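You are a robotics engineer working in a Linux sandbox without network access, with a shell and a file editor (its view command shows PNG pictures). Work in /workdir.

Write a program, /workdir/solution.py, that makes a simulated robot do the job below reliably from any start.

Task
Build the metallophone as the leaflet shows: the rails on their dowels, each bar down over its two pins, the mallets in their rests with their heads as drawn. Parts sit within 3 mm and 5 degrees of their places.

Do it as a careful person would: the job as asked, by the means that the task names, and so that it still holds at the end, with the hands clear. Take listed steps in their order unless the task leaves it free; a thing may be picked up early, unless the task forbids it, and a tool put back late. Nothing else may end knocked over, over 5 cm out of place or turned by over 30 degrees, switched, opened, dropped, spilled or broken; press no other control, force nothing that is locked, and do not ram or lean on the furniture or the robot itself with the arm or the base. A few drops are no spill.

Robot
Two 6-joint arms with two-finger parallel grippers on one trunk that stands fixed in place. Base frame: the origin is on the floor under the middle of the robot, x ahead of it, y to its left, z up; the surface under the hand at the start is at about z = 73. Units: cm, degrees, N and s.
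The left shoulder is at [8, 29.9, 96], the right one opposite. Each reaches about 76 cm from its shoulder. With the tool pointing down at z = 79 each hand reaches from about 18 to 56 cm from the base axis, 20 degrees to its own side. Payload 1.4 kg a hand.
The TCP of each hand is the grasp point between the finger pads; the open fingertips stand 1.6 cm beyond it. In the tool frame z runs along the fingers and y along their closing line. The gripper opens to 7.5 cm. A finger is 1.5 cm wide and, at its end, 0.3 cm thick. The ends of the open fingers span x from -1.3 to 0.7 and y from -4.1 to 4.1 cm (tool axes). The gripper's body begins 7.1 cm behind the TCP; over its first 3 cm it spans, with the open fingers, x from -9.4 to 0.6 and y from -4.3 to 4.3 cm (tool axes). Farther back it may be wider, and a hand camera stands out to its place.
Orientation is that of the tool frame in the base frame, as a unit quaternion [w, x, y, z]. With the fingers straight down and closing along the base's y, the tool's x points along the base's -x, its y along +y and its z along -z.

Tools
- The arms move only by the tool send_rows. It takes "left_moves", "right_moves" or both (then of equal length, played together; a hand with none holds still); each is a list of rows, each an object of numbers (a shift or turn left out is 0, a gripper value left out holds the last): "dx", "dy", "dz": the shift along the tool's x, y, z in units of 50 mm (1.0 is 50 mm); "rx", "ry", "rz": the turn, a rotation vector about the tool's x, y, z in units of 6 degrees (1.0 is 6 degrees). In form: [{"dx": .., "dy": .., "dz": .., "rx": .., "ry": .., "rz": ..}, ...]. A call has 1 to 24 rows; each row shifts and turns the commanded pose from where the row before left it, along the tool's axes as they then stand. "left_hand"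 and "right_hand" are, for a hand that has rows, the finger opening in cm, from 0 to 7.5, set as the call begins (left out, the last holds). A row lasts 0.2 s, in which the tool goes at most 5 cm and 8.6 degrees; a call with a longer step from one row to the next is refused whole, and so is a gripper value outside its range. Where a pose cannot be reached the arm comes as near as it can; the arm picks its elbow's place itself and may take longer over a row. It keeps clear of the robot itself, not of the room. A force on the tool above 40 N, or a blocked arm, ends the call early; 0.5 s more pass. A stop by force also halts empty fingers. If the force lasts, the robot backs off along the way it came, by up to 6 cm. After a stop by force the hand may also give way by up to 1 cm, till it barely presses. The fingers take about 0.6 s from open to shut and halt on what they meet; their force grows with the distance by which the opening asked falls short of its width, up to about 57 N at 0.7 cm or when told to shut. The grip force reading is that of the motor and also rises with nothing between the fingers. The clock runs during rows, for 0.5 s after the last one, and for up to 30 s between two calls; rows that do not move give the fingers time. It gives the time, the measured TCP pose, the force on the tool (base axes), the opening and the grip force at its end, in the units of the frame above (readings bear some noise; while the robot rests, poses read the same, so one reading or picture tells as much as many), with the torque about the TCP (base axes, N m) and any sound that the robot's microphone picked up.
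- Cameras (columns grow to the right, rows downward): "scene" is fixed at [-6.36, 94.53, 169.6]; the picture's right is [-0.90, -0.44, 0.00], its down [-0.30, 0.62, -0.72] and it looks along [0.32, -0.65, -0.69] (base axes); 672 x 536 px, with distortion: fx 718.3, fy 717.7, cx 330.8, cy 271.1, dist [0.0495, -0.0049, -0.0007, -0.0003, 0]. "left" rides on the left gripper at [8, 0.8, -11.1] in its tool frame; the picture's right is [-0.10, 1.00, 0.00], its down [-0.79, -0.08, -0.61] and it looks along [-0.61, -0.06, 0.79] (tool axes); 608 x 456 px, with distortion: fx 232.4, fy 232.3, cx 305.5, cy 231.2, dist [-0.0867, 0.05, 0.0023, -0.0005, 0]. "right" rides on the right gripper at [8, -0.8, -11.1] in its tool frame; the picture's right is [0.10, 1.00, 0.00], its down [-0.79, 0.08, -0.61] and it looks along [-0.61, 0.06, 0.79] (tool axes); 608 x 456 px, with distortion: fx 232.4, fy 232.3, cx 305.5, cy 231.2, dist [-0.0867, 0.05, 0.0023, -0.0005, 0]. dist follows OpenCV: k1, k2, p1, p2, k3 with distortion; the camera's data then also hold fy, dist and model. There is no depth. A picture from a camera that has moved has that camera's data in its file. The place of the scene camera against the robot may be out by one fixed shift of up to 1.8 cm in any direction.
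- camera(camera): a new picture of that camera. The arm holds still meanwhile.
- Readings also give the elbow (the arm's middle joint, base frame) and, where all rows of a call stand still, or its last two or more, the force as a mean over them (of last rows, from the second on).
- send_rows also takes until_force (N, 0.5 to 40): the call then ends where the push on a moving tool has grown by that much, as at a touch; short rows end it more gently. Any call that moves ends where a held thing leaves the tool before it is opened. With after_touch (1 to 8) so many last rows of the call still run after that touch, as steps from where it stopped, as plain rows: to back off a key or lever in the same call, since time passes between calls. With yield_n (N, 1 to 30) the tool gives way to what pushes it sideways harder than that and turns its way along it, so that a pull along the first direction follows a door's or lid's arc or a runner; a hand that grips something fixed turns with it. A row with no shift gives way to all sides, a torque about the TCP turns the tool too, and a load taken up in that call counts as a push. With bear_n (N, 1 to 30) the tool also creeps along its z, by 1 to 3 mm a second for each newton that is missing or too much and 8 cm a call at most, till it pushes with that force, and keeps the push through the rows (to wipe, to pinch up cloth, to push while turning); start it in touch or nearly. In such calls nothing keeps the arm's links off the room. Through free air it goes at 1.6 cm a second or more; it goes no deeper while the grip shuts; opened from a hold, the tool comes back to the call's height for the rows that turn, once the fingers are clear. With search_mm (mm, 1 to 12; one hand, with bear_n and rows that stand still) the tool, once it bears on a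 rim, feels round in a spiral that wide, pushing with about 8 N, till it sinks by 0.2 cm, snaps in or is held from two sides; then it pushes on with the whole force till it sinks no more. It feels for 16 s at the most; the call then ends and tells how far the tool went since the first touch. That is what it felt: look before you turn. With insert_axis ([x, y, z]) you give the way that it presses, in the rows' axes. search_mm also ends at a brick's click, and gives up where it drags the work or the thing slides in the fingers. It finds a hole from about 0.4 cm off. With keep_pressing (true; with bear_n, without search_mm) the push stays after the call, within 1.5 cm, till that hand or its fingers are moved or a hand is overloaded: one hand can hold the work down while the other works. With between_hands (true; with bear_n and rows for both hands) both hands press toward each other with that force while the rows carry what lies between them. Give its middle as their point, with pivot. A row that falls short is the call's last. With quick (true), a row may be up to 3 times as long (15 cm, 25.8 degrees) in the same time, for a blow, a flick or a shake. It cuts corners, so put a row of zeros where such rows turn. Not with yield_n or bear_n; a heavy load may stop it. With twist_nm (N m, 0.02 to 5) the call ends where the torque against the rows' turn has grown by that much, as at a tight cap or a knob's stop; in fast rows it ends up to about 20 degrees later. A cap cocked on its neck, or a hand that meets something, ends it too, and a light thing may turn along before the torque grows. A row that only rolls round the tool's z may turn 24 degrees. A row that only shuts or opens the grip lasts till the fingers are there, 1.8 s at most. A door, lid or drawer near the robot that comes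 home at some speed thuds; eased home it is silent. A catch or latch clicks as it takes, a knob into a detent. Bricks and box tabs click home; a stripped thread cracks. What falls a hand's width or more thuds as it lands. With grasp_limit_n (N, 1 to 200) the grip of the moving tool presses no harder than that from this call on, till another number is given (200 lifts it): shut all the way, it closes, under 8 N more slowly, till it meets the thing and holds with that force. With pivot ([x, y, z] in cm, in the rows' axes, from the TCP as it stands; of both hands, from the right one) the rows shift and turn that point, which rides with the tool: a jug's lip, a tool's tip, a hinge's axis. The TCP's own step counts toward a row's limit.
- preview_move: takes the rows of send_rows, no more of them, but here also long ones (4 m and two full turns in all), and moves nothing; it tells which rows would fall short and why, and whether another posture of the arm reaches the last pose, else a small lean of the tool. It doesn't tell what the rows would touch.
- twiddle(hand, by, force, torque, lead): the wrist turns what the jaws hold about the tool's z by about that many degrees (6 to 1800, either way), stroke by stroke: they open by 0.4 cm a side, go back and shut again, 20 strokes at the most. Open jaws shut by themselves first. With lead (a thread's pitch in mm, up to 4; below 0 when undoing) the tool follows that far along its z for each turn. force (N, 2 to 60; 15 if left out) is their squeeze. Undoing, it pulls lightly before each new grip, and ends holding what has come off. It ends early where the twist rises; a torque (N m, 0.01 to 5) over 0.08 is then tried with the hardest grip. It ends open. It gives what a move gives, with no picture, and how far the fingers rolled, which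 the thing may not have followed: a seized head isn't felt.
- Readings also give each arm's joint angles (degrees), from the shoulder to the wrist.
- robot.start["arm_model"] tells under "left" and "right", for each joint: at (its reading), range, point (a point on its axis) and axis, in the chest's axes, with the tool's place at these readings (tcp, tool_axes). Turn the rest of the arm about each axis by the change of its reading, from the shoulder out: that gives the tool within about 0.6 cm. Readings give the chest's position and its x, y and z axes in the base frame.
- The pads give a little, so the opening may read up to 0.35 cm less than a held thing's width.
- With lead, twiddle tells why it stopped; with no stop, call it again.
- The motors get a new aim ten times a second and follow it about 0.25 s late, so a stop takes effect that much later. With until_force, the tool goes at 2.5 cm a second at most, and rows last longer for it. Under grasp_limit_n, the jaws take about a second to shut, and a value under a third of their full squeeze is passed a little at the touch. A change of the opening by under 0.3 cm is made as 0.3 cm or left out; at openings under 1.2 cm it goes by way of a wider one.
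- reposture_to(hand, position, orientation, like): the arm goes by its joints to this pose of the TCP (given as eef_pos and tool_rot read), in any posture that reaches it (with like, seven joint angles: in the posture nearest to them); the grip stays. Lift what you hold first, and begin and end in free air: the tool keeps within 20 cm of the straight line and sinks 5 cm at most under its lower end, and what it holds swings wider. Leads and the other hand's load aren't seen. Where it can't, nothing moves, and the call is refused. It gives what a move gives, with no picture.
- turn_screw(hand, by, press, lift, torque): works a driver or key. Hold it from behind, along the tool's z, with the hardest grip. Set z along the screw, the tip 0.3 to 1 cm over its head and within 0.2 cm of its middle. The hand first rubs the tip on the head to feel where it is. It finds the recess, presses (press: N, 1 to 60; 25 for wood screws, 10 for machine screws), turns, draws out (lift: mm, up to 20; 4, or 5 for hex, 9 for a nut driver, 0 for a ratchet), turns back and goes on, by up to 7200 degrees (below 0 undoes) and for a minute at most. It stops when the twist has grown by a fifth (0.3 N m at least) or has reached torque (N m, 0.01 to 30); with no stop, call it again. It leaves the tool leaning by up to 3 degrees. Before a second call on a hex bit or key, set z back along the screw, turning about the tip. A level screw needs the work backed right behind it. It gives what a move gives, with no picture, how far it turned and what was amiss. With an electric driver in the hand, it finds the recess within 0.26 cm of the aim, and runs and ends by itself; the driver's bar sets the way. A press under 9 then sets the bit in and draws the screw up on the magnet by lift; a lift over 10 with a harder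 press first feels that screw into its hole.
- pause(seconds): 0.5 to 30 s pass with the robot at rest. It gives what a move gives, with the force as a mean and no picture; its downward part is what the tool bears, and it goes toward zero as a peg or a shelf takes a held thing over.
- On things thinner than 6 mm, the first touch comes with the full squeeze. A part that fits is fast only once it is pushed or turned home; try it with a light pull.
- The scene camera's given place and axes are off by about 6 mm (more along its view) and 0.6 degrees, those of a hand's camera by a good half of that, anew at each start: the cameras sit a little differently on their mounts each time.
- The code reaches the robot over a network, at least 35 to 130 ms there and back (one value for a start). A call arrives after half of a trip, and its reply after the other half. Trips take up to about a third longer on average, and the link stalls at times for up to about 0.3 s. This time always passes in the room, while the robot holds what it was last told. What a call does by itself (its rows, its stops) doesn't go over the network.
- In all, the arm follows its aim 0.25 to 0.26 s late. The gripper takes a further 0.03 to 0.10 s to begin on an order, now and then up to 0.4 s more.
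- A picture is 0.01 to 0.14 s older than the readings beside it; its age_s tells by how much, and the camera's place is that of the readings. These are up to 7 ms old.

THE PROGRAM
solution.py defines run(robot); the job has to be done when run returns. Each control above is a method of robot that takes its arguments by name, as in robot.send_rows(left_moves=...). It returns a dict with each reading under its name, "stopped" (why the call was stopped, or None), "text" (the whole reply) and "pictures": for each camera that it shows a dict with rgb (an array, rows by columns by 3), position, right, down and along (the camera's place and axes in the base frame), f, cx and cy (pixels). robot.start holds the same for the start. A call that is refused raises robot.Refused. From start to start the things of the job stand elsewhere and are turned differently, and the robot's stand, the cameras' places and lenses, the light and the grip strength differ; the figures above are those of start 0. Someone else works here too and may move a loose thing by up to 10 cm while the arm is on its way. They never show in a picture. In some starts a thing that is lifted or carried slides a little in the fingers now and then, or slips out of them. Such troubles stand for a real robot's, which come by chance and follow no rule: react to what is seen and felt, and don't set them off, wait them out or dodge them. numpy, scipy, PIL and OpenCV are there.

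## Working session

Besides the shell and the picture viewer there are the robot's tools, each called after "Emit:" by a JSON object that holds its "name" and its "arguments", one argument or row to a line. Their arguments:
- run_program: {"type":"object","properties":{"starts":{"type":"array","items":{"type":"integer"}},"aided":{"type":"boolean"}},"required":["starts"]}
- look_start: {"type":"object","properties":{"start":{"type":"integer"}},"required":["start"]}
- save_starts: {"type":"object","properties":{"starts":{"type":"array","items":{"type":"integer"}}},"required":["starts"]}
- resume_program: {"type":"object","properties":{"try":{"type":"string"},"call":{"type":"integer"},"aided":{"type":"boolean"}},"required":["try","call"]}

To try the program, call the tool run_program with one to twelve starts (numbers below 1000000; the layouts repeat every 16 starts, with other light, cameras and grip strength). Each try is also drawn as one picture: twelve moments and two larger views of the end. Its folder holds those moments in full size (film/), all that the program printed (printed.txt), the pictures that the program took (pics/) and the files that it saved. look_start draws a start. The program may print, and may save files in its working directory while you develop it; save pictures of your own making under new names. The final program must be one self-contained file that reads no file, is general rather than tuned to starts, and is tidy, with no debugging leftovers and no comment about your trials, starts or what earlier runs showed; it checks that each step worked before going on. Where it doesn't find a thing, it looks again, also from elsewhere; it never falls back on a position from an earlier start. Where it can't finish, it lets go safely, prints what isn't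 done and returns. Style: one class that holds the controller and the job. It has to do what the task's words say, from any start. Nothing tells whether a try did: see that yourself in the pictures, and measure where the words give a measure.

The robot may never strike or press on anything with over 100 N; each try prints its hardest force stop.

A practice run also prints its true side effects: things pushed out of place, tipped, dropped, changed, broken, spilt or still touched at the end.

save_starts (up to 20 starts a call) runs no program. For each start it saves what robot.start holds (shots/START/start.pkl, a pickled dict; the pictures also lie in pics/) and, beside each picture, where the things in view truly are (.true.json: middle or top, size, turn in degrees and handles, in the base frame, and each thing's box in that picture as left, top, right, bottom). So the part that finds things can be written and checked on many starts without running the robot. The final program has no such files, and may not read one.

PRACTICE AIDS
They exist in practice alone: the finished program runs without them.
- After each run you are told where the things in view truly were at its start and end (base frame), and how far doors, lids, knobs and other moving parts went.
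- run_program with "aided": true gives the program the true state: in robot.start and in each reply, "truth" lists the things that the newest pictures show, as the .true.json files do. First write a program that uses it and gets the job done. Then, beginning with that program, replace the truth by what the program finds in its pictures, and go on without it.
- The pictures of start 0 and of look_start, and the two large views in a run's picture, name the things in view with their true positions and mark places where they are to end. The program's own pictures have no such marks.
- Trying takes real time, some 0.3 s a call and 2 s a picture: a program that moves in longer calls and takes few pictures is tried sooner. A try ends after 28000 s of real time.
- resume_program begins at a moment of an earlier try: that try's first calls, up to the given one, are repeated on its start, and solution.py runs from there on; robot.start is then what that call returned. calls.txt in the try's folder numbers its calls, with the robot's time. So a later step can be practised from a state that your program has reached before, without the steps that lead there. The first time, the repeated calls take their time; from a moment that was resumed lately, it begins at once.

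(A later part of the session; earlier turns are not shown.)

```bash
cd /workdir && wc -l src/*.py && cat mk.sh && cat src/a_geometry.py src/b_kit.py
```

```text
   72 src/a_geometry.py
  129 src/b_kit.py
  300 src/c_pictures.py
  237 src/d_arms.py
  498 src/e_control.py
  470 src/f_job.py
 1706 total
cd /workdir; cat src/*.py dev/devlog.py dev/trace.py $1 > solution.py
"""Builds the metallophone: rails on the dowels, bars over the pins, mallets in their rests.

Poses are 4 x 4 matrices, lengths are in cm. Things are kept in the frame of the work board
(x away from the robot, y to its left, z = 0 on its top). Each picture of a hand camera is
matched with a model of the kit. That tells where the hand truly is, where the parts lie and
how a part sits in the fingers, and the moves are corrected by it.
"""
import itertools
from types import SimpleNamespace

import cv2
import numpy as np
from numpy.linalg import inv, norm
from scipy.spatial.transform import Rotation


# ---------------------------------------------------------------- geometry

def frame(axes=np.eye(3), origin=(0, 0, 0)):
    pose = np.eye(4)
    pose[:3, :3], pose[:3, 3] = axes, origin
    return pose


def turn(x=0, y=0, z=0):
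    """The turn by a rotation vector in degrees."""
    return frame(cv2.Rodrigues(np.radians([x, y, z]))[0])


def shift(x=0, y=0, z=0):
    return frame(origin=(x, y, z))


def level(x, y, z, yaw=0):
    return shift(x, y, z) @ turn(z=yaw)


def heading(pose):
    return np.degrees(np.arctan2(pose[1, 0], pose[0, 0]))


def banking(pose):
    """By how many degrees a pose is rolled about its own x."""
    return np.degrees(np.arctan2(pose[2, 1], pose[2, 2]))


def apply(pose, points):
    return np.asarray(points) @ pose[:3, :3].T + pose[:3, 3]


def twist(pose):
    """A small motion as six numbers: its shift, and its turn in radians."""
    return np.r_[pose[:3, 3], Rotation.from_matrix(pose[:3, :3]).as_rotvec()]


def motion(six):
    return frame(cv2.Rodrigues(np.array(six[3:], float))[0], six[:3])


def spread(cm, degrees):
    """The covariance of a twist with these standard deviations."""
    return np.diag(np.r_[np.ones(3) * cm, np.ones(3) * np.radians(degrees)] ** 2)


def unit(vectors):
    return vectors / (norm(vectors, axis=-1, keepdims=True) + 1e-12)


def grid(*axes):
    return np.array(list(itertools.product(*axes)), float)


# ---------------------------------------------------------------- the kit

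TABLE, BOARD, WOOD, DARK = (62, 85, 62), (190, 158, 107), (204, 156, 97), (125, 95, 68)
FELT, SHAFT, HEAD = (151, 65, 55), (225, 190, 120), (40, 38, 36)
BAR_COLOURS = dict(red=(218, 73, 57), orange=(239, 133, 42), yellow=(247, 215, 56),
                   green=(110, 180, 90), teal=(65, 178, 166), blue=(67, 100, 181),
                   purple=(155, 92, 172), pink=(253, 164, 182))
REDS = [FELT, BAR_COLOURS['red']]       # glare makes these two look alike
PIN_PITCH, PIN_TOP, FELT_TOP, RAIL_TOP, BAR_TOP = 3.854, 2.9, 1.58, 1.36, 0.49
BOX_TOP, RAIL_SEAT, DOWEL_TOP, RACK_TOP, SHAFT_RADIUS = 3.24, 3.37, 4.6, 1.2, 0.29
DOWELS = np.array([[[3.22 + side * 2.49, -15.81], [3.22 + side * 3.87, 15.81]] for side in (1, -1)])
RESTS = ((-5.0, 0, 2.21, 90), (-7.8, 0, 2.21, -90))     # a mallet's middle, and the way that its head points


def make_thing(name, kind, blocks=(), discs=(), rods=(), balls=(), **more):
    """A thing of blocks (x0, x1, y0, y1, z0, z1, colour), discs (middle, radius) on its tops,
    rods (end, end, radius) and balls (middle, radius, colour), with points along its edges."""
    bounds = np.sort(np.array([b[:6] for b in blocks], float).reshape(-1, 3, 2))
    points, along = [np.zeros((0, 3))], [np.zeros((0, 3))]
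    for block, axis in itertools.product(bounds, range(3)):
        length = np.ptp(block[axis])
        count = int(np.clip(length / 0.35, 1, 80))
        stations = list(block)
        stations[axis] = block[axis, 0] + length * (np.arange(count) + 0.5) / count
        points.append(grid(*stations))
        along.append(np.tile(np.eye(3)[axis], (4 * count, 1)))
    solids = list(bounds)
    solids += [np.c_[np.minimum(a, b) - r * (np.equal(a, b)), np.maximum(a, b) + r * np.equal(a, b)]
               for a, b, r in rods]
    solids += [np.c_[np.subtract(c, 0.9 * r), np.add(c, 0.9 * r)] for c, r, _ in balls]
    return SimpleNamespace(name=name, kind=kind, pose=None, bounds=bounds, solids=np.array(solids),
                           colours=np.array([b[6] for b in blocks], float), discs=discs, rods=rods,
                           balls=balls, points=np.vstack(points), along=np.vstack(along),
                           seated=False, moves=0, searches=0, missed=[], **more)


def make_board():
    blocks = [(-17, 17, -39, 39, -0.9, 0, BOARD)]
    for side in (1, -1):
        for y in (26.7, 30.3):
            blocks.append((-4.47, 15.77, side * y - 0.37, side * y + 0.37, 0, RACK_TOP, DARK))
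        for y in (22.52, 33.55):
            span = (side * y - 0.47, side * y + 0.47)
            blocks += [(-12.65, -9.55, *span, 0, 1.13, DARK), (-12.65, -11.45, *span, 1.13, 1.85, DARK),
                       (-10.75, -9.55, *span, 1.13, 1.85, DARK)]
    return make_thing('work board', 'board', blocks)


def make_box():
    blocks = [(-9.4, -2.97, -17.5, 17.5, 0, 0.3, WOOD), (-2.97, 9.4, -17.5, 17.5, 0, 0.75, WOOD)]
    blocks += [(x, x + 0.71, -14.38, 14.38, 0.75, BOX_TOP, WOOD) for x in (-2.97, 8.69)]
    for side in (1, -1):
        span = (side * 6 - 0.48, side * 6 + 0.48)
        blocks += [(-2.97, 9.4, side * 14.38, side * 17.5, 0.75, BOX_TOP, WOOD),
                   (-9.17, -2.97, *span, 0.3, 1.92, DARK)]
        blocks += [(*x, *span, 1.92, 2.61, DARK) for x in ((-9.17, -8.29), (-7.32, -5.48), (-4.51, -2.97))]
    return make_thing('sound box', 'box', blocks,
                      discs=[((3.25, y, BOX_TOP), 0.59) for y in (-15.9, 15.9)],
                      rods=[((x, y, BOX_TOP), (x, y, DOWEL_TOP), 0.365) for x, y in DOWELS.reshape(4, 2)])


def make_rail(name):
    pins = (np.arange(8) - 3.5) * PIN_PITCH
    return make_thing(name, 'rail', [(-16.8, 16.8, -0.9, 0.9, 0, RAIL_TOP, DARK),
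                                     (-14.8, 14.8, -0.6, 0.6, RAIL_TOP, FELT_TOP, FELT)],
                      discs=[((x, 0, RAIL_TOP), 0.45) for x in (-15.81, 15.81)],
                      rods=[((x, 0, FELT_TOP), (x, 0, PIN_TOP), 0.17) for x in pins],
                      half=16.8, bearing=15.81, travel=DOWEL_TOP - RAIL_SEAT, width=PIN_PITCH + 0.34, play=0.05,
                      section=(1.8, FELT_TOP), patch=(14.8, 0.6, FELT_TOP, FELT))


def make_bar(index, name):
    half = (13.49 - 0.572 * index) / 2
    return make_thing(name + ' bar', 'bar', [(-half, half, -1.1, 1.1, 0, BAR_TOP, BAR_COLOURS[name])],
                      discs=[((side * 0.554 * half, 0, z), 0.325) for side in (1, -1) for z in (0, BAR_TOP)],
                      half=half, bearing=0.554 * half, travel=PIN_TOP - FELT_TOP, width=2.2, play=0.08,
                      station=(3.5 - index) * PIN_PITCH, letter='CDEFGABC'[index],
                      section=(2.2, BAR_TOP), patch=(half, 1.1, BAR_TOP / 2, BAR_COLOURS[name]))


def make_mallet(name):
    return make_thing(name, 'mallet', rods=[((-10, 0, 0), (8.1, 0, 0), SHAFT_RADIUS)],
                      balls=[((9.05, 0, 0), 0.94, HEAD)], half=10, bearing=6, travel=0.7,
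                      width=2 * SHAFT_RADIUS, play=0.08, section=(0, 0))


def ground(points, things):
    """The height of the highest face of these things, or of the table, under each point."""
    height = np.full(len(points), -0.9)
    for thing in things:
        if len(thing.bounds) and thing.pose[2, 2] > 0.8:
            local = apply(inv(thing.pose), np.c_[points[:, :2], np.full(len(points), thing.pose[2, 3])])
            over = (np.abs(local[:, None, :2] - thing.bounds[:, :2].mean(2))
                    < np.ptp(thing.bounds[:, :2], axis=2) / 2).all(2)
            local[:, 2] = np.where(over, thing.bounds[:, 2, 1], -99).max(1)
            height = np.maximum(height, apply(thing.pose, local)[:, 2])
    return height


def lying(part, x, y, yaw, things, roll=0):
    """The pose in which a part comes to rest on these things, with its middle over (x, y)."""
    stations = np.linspace(0.1 - part.half, part.half - 0.1, int(7 * part.half))
    section = apply(turn(x=roll), grid([0], (-0.5, 0, 0.5), (0, 1)) * (0, *part.section))
    points = apply(level(x, y, 0, yaw), grid(stations, 0.55 * section[:, 1], [0]))
    needed = (ground(points, things).reshape(len(stations), -1) - section[:, 2]).max(1)
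    mallet = part.kind == 'mallet'
    if mallet:
        needed += np.sqrt(np.maximum(0.94 ** 2 - (stations - 9.05) ** 2, SHAFT_RADIUS ** 2))
    slopes = np.linspace(-0.6, 0.6, 241)
    middles = (needed - slopes[:, None] * stations).max(1)
    best = (middles + slopes * 3 * mallet + 0.05 * np.abs(slopes)).argmin()
    return level(x, y, middles[best], yaw) @ turn(y=-np.degrees(np.arctan(slopes[best]))) @ turn(x=roll)


def quarters(part, pose):
    """By how many quarter turns a part at this pose lies rolled over."""
    return 0 if part.kind == 'mallet' else round(banking(pose) / 90)


def bearings(part, pose):
    """The two points at which a part is borne in its place: its holes, or where it meets the rests."""
    return apply(pose, [(part.bearing, 0, 0), (-part.bearing, 0, 0)])


def spanning(start, end):
    """The level pose midway between two points, with its x toward the second."""
    return level(*(start + end) / 2, np.degrees(np.arctan2(end[1] - start[1], end[0] - start[0])))
```

```bash
cd /workdir && cat src/c_pictures.py
```

```text
# ---------------------------------------------------------------- pictures

def make_view(picture, pose):
    """A picture, ready to be matched, whose camera is taken to be at this pose."""
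    rgb = np.asarray(picture['rgb'], np.float32)
    soft = cv2.GaussianBlur(np.log(rgb + 15), (0, 0), 1.8)
    return SimpleNamespace(rgb=rgb, pose=pose, hidden=np.zeros(rgb.shape[:2], bool), dist=picture['dist'],
                           focal=np.array([picture['f'], picture['fy']]),
                           middle=np.array([picture['cx'], picture['cy']]),
                           slopes=np.stack(np.gradient(soft, axis=(1, 0)), axis=2))


def project(view, points):
    """The pixels of these points; far outside the picture for those behind the camera."""
    local = apply(inv(view.pose), points)
    x, y = np.moveaxis(np.clip(local[..., :2] / np.maximum(local[..., 2:], 1e-3), -3, 3), -1, 0)
    k1, k2, p1, p2, k3 = view.dist
    r = x * x + y * y
    gain = 1 + r * (k1 + r * (k2 + r * k3))
    bent = np.stack([x * gain + 2 * p1 * x * y + p2 * (r + 2 * x * x),
                     y * gain + 2 * p2 * x * y + p1 * (r + 2 * y * y)], -1)
    return np.where(local[..., 2:] > 1, view.middle + view.focal * bent, -1e3)


def in_sight(view, pixels, border=4):
    size = np.array(view.hidden.shape[::-1])
    inside = ((pixels > border) & (pixels < size - 1 - border)).all(-1)
    column, row = np.moveaxis(np.clip(pixels + 0.5, 0, size - 1).astype(int), -1, 0)
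    return inside & ~view.hidden[row, column]


def read(image, pixels, mode=cv2.INTER_LINEAR):
    return cv2.remap(image, pixels.astype(np.float32), None, mode, borderMode=cv2.BORDER_REPLICATE)


def cast(scene, eye, rays):
    """What the rays meet first: its distance, the plane of its face, its colour and whose it is."""
    depth = (-0.9 - eye[2]) / np.minimum(rays[:, 2], -1e-6)
    plane = np.tile([0, 0, 1, -0.9], (len(rays), 1))
    colour = np.tile(np.array(TABLE, float), (len(rays), 1))
    owner = np.full(len(rays), -1)
    for number, thing in enumerate(scene):
        if not len(thing.bounds):
            continue
        bounds = thing.bounds - apply(inv(thing.pose), eye)[:, None]
        local = rays @ thing.pose[:3, :3] + 1e-12
        hull = np.c_[bounds[..., 0].min(0), bounds[..., 1].max(0)] / local[:, :, None]
        near = np.flatnonzero(hull.min(2).max(1) < hull.max(2).min(1))
        a, b = (bounds[None, :, :, i] / local[near, None] for i in (0, 1))
        entry, leave = np.minimum(a, b), np.maximum(a, b).min(2)
        reach = entry.max(2)
        reach[(reach > leave) | (reach < 0)] = np.inf
        block = reach.argmin(1)
        first = np.flatnonzero(reach.min(1) < depth[near])
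        hit, block = near[first], block[first]
        depth[hit] = reach[first, block]
        normal = thing.pose[:3, :3].T[entry[first, block].argmax(1)]
        plane[hit] = np.c_[normal, (normal * (eye + rays[hit] * depth[hit, None])).sum(1)]
        colour[hit] = thing.colours[block] * (0.5 + 0.5 * np.abs(normal[:, 2:]))
        owner[hit] = number
    return depth, plane, colour, owner


def round_edges(thing, eye):
    """Points on the rims of a thing's discs and on the outlines of its rods and balls, seen from
    the eye; with each its direction, and the colour to the left of that direction if known."""
    angle = np.arange(16)[:, None] * np.pi / 8
    rings = [(c, r, np.eye(3)[0], np.eye(3)[1], (np.nan,) * 3) for c, r in thing.discs]
    for middle, radius, colour in thing.balls:
        sight = unit(middle - eye)
        first = unit(np.cross(sight, (0.6, 0.8, 0)))
        rings.append((middle, radius, np.cross(sight, first), first, colour))
    found = [np.zeros((0, 9))]
    for middle, radius, u, v, colour in rings:
        found.append(np.c_[middle + radius * (np.cos(angle) * u + np.sin(angle) * v),
                           np.cos(angle) * v - np.sin(angle) * u, np.tile(colour, (16, 1))])
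    for a, b, radius in thing.rods:
        count = int(norm(np.subtract(b, a)) / 0.4)
        axis = np.linspace(a, b, count + 2)[1:-1]
        direction = unit(np.subtract(b, a))
        for side in (1, -1):
            found.append(np.c_[axis + side * radius * unit(np.cross(direction, axis - eye)),
                               np.tile(direction, (count, 1)), np.full((count, 3), np.nan)])
        if thing.balls:     # the free end of a mallet's shaft
            across = unit(np.cross(direction, a - eye))
            rim = a + radius * np.cross(direction, across) * np.sign(direction @ (eye - a))
            found.append(np.c_[rim + np.outer(np.linspace(-0.1, 0.1, 5), across), np.tile(across, (5, 1)),
                               np.full((5, 3), np.nan)])
    return np.split(np.vstack(found), 3, axis=1)


def outline(view, things, scene):
    """The edges of these things that the picture ought to show: points, their directions, the
    change of colour across them (zero where it can't be foretold) and whose they are."""
    eye, rows = view.pose[:3, 3], []
    for number, thing in enumerate(things):
        points, along, colour = round_edges(thing, apply(inv(thing.pose), eye))
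        straight = np.arange(len(thing.points) + len(points)) < len(thing.points)
        rows.append(np.c_[apply(thing.pose, np.vstack([thing.points, points])),
                          np.vstack([thing.along, along]) @ thing.pose[:3, :3].T,
                          np.vstack([np.full_like(thing.points, np.nan), colour]),
                          straight, np.full(len(straight), number)])
    rows = np.vstack(rows)
    rows = rows[in_sight(view, project(view, rows[:, :3]))]
    rays = rows[:, :3] - eye
    rows = rows[(cast(scene, eye, unit(rays))[0] > norm(rays, axis=1) - 0.05)
                & (norm(np.cross(unit(rays), rows[:, 3:6]), axis=1) > 0.2)]
    rays = unit(rows[:, :3] - eye)
    across = unit(np.cross(rays, rows[:, 3:6])) / view.focal[0]
    sides = [cast(scene, eye, rays + step * across) for step in (-2.2, -0.3, 0.3, 2.2)]
    before, here, after = ((np.abs(a[1] - b[1]).max(1) > 0.04) | (np.abs(a[2] - b[2]).max(1) > 1)
                           for a, b in zip(sides, sides[1:]))
    straight = rows[:, 9] > 0
    left = np.where(straight[:, None], sides[1][2], rows[:, 6:9])
    change = np.nan_to_num(np.log(sides[2][2] + 15) - np.log(left + 15))
    change -= np.clip(change.mean(1, keepdims=True), -0.4, 0.4)
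    change = unit(change) * (norm(change, axis=1, keepdims=True) > 0.22)
    keep = ~straight | (here & ~before & ~after)
    return SimpleNamespace(points=rows[keep, :3], along=rows[keep, 3:6], change=change[keep],
                           owner=rows[keep, 10].astype(int))


def edge_pixels(view, edges, pivot):
    """Where the edges show, their normals there, and how they move with a twist about the pivot."""
    pixels = project(view, edges.points)
    tangent = unit(project(view, edges.points + 0.01 * edges.along) - pixels)
    flow = [project(view, apply(pivot @ motion(1e-4 * step) @ inv(pivot), edges.points)) - pixels
            for step in np.eye(6)]
    return pixels, np.c_[-tangent[:, 1], tangent[:, 0]], np.stack(flow, -1) / 1e-4


def hunt(view, edges, pivot, doubt):
    """The twist about the pivot that best lays the edges on the picture's, by a wide search."""
    rng = np.random.default_rng(0)
    some = rng.permutation(len(edges.points))[:260]
    pixels, normals, flow = (a[some] for a in edge_pixels(view, edges, pivot))
    change = edges.change[some]
    reach = np.sqrt(np.einsum('nai,ij,naj->na', flow, doubt, flow))
    cells = int(np.clip(1.4 * np.percentile(reach, 85), 4, 30))
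    steps = 2.0 * np.arange(-cells, cells + 1)
    window = pixels[:, None] + grid(steps, steps)
    slope = sum(read(view.slopes[:, :, i].copy(), window) * normals[:, i, None, None] for i in (0, 1))
    merit = np.where(change.any(1)[:, None], np.tanh(np.einsum('nwc,nc->nw', slope, change) / 0.06),
                     0.5 * np.tanh(norm(slope, axis=2) / 0.08))
    merit = np.where(in_sight(view, window, 1), np.maximum(merit, -0.2), 0.2)
    root = np.linalg.cholesky(doubt)
    tries = np.vstack([np.zeros(6), 1.3 * rng.normal(size=(4000, 6))])
    for stride in (0.6, 0.4, 0.25, 0.15, 0.08, 0.04):
        cell = np.clip(np.rint(flow @ root @ tries.T / 2).astype(int) + cells, 0, 2 * cells)
        score = np.take_along_axis(merit, cell[:, 0] * len(steps) + cell[:, 1], 1).mean(0)
        best = tries[np.argsort(0.003 * (tries ** 2).sum(1) - score)[:25]]
        tries = np.vstack([best, np.repeat(best, 40, 0) + stride * rng.normal(size=(1000, 6))])
    return root @ best[0]


def refine(view, edges, pivot, doubt, start, widths):
    """Settles edges, drawn as moved by the twist start, on the picture's nearest ones.
    Gives the whole twist, its covariance, and how well each edge was met (0 to 1)."""
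    pixels, normals, flow = edge_pixels(view, edges, pivot @ motion(start))
    flow = np.einsum('na,nai->ni', normals, flow)
    offsets = np.arange(-2.5 * widths[0] - 2, 2.5 * widths[0] + 2.1, 0.5)
    line = pixels[:, None] + offsets[:, None] * normals[:, None]
    strip = sum(read(view.rgb, line + aside * normals[:, None, ::-1] * (1, -1), cv2.INTER_CUBIC)
                for aside in (-1, 0, 1)).clip(0) / 3
    steep = norm(strip[:, 3:] - strip[:, :-3], axis=2) / 1.5
    change = np.log(strip[:, 4:-1] + 15) - np.log(strip[:, 1:-4] + 15)
    agrees = (np.einsum('nwc,nc->nw', unit(change), edges.change) > 0.05) | ~edges.change.any(1)[:, None]
    a, b, c = steep[:, :-2], steep[:, 1:-1], steep[:, 2:]
    peaks = offsets[1:-4] + 0.75 + 0.25 * (a - c) / np.minimum(a - 2 * b + c, -1e-6)
    weight = ((b > a) & (b >= c) & (b > 4) & agrees) * b * b / (b * b + 100)
    step = np.zeros(6)
    for width in np.repeat(widths, 3):
        pull = weight * np.exp(-0.5 * ((peaks - (flow @ step)[:, None]) / width) ** 2)
        total = pull.sum(1)
        met = total / (total + 0.15)
        trust = met / (1 + width ** 2) * min(1, 80 / len(met))      # neighbouring points err alike
        cover = inv(flow.T @ (flow * trust[:, None]) + inv(doubt))
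        step = cover @ (flow.T @ (trust * (pull * peaks).sum(1) / (total + 1e-9)) - inv(doubt) @ start)
    return twist(motion(start) @ motion(step)), cover, met


def match(view, draw, pivot, doubt):
    """Fits the edges that draw(move) gives to the picture, from where they are and from where a wide
    search puts them. Gives the better fit (its move, the covariance of its twist about the pivot,
    the edges and how well each was met), or None."""
    first, fits = draw(np.eye(4)), []
    for wide in (False, True) if len(first.points) > 12 else ():
        found = hunt(view, first, pivot, doubt) if wide else np.zeros(6)
        for widths in ((2.5, 1.8, 1.3), (1.3, 1.0, 0.8, 0.8)):
            edges = draw(pivot @ motion(found) @ inv(pivot)) if found.any() else first
            if len(edges.points) <= 12:
                break
            found, cover, met = refine(view, edges, pivot, doubt, found, widths)
        else:
            fits.append(SimpleNamespace(move=pivot @ motion(found) @ inv(pivot), twist=found, cover=cover,
                                        edges=edges, met=met, score=met.mean()))
            if met.mean() > 0.8:
                break
    return max(fits, key=lambda fit: fit.score - 0.003 * fit.twist @ inv(doubt) @ fit.twist, default=None)


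def posed(thing, pose):
    """A copy of a thing or a view at another pose."""
    return SimpleNamespace(**{**vars(thing), 'pose': pose})


def match_things(view, things, others, pivot, doubt):
    """Fits these things as one body; the others stand where they are and may hide them."""
    def draw(move):
        group = [posed(thing, move @ thing.pose) for thing in things]
        return outline(view, group, group + others)
    return match(view, draw, pivot, doubt)


def best_first(fits):
    """These fits by their merit, less those that are None."""
    return sorted(filter(None, fits), key=lambda fit: -fit.merit)


def likeness(rgb, colour, rivals):
    """How much more each pixel looks like this colour than like the rival ones (0 to 1)."""
    def features(values):
        logs = np.log(np.asarray(values, np.float32) + 15)
        return logs - 0.7 * logs.mean(-1, keepdims=True)
    seen, shades = features(rgb), REDS if colour in REDS else [colour]
    own, other = (np.min([((seen - features(c)) ** 2).sum(-1) for c in colours], axis=0)
                  for colours in (shades, set(rivals) - set(shades)))
    return 1 / (1 + np.exp(np.clip((own - other) / 0.015, -30, 30)))


def plan_view(view, corner, size, height, step):
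    """The picture laid out on the level plane at this height, and which of its cells are seen."""
    x, y = np.meshgrid(*(corner[i] + step * np.arange(int(size[i] / step)) for i in (0, 1)))
    pixels = project(view, np.dstack([x, y, np.full_like(x, height)]))
    return read(view.rgb, pixels), in_sight(view, pixels)


def best_fits(evidence, corner, step, template, reach, yaws, count):
    """The places (x, y, yaw) at which template(x, y) best agrees with the evidence of a plan view."""
    x, y = np.meshgrid(*[step * np.arange(-int(reach / step), int(reach / step) + 1)] * 2)
    scores = np.array([cv2.filter2D(evidence.astype(np.float32), -1,
                                    template(x * cos + y * sin, y * cos - x * sin).astype(np.float32),
                                    borderType=cv2.BORDER_CONSTANT)
                       for cos, sin in zip(np.cos(np.radians(yaws)), np.sin(np.radians(yaws)))])
    best, found = scores.max(0), []
    for _ in range(count):
        row, column = np.unravel_index(best.argmax(), best.shape)
        yaw = yaws[scores[:, row, column].argmax()]
        found.append((best[row, column], corner[0] + step * column, corner[1] + step * row, yaw))
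        along = unit(np.array([np.cos(np.radians(yaw)), np.sin(np.radians(yaw))])) * reach / step / 2
        ends = [tuple(int(v) for v in (column, row) + side * along) for side in (1, -1)]
        cv2.line(best, *ends, -1e9, int(max(3 / step, 6)))
    return found


def oblong(half_length, half_width, border):
    """A template for an oblong patch that ends where it should."""
    def template(x, y):
        inside = (np.abs(x) < half_length) & (np.abs(y) < half_width)
        around = (np.abs(x) < half_length + 2 * border) & (np.abs(y) < half_width + border) & ~inside
        return (inside - 0.7 * around) / inside.sum()
    return template


def shaft_directions(view, head):
    """The likeliest headings of a mallet whose head is at this point, going by a thin bright line behind it."""
    yaws = np.arange(360)
    strip = grid(np.arange(-18.5, -1.5, 0.5), np.arange(-1.2, 1.21, 0.15), [0])
    pixels = project(view, np.array([apply(level(*head, yaw), strip) for yaw in yaws]))
    grey = read(np.log(view.rgb.sum(2) + 30), pixels).reshape(len(yaws), -1, 17)
    lines = [grey[..., i] - np.maximum(grey[..., i - 5:i].min(2), grey[..., i + 1:i + 6].min(2)) for i in range(5, 12)]
    score = np.clip(lines, -0.05, 0.15).mean(2).max(0)
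    first = score.argmax()
    return first, np.where(np.abs((yaws - first + 180) % 360 - 180) > 10, score, -1).argmax()


def lettered(view, bar, pose):
    """The pose of a bar, turned so that its letter is where the picture shows it, upright, or is on the
    far side if the picture shows a blank face."""
    over = shift(z=BAR_TOP) @ turn(x=180)
    facing = pose if apply(inv(pose), view.pose[:3, 3])[2] > 0 else pose @ over
    cells = grid(np.linspace(0.95, -0.95, 39), np.linspace(0.85, -0.85, 35), [BAR_TOP]).reshape(39, 35, 3)
    pixels = project(view, apply(facing, cells))
    if in_sight(view, pixels).mean() < 0.8:
        return pose
    seen = -np.log(read(view.rgb, pixels, cv2.INTER_CUBIC).sum(2).clip(0) + 30)
    seen -= cv2.GaussianBlur(seen, (0, 0), 6)
    ink = cv2.putText(np.zeros((60, 60), np.uint8), bar.letter, (8, 50), cv2.FONT_HERSHEY_SIMPLEX, 1.6, 255, 5)
    x, y, width, height = cv2.boundingRect(ink)
    ink = np.pad(cv2.resize(ink[y:y + height, x:x + width], (23, 27)), 3).astype(np.float32) / 255
    ink = cv2.GaussianBlur(ink, (0, 0), 1.8)
    inks = ink, cv2.rotate(ink, cv2.ROTATE_180)
    up, down = (cv2.matchTemplate(seen, ink, cv2.TM_CCOEFF_NORMED).max() for ink in inks)
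    darkness = max(cv2.matchTemplate(seen, ink, cv2.TM_CCOEFF).max() for ink in inks) / ink.var() / ink.size
    large = cv2.contourArea(pixels[[0, 0, -1, -1], [0, -1, -1, 0]].astype(np.float32)) > 200
    if max(up, down) > 0.55 and darkness > 0.13:
        return facing @ turn(z=180 * (down > up + (0.015 if large else 0.08)))
    return facing @ over if large and darkness < 0.1 else pose
```

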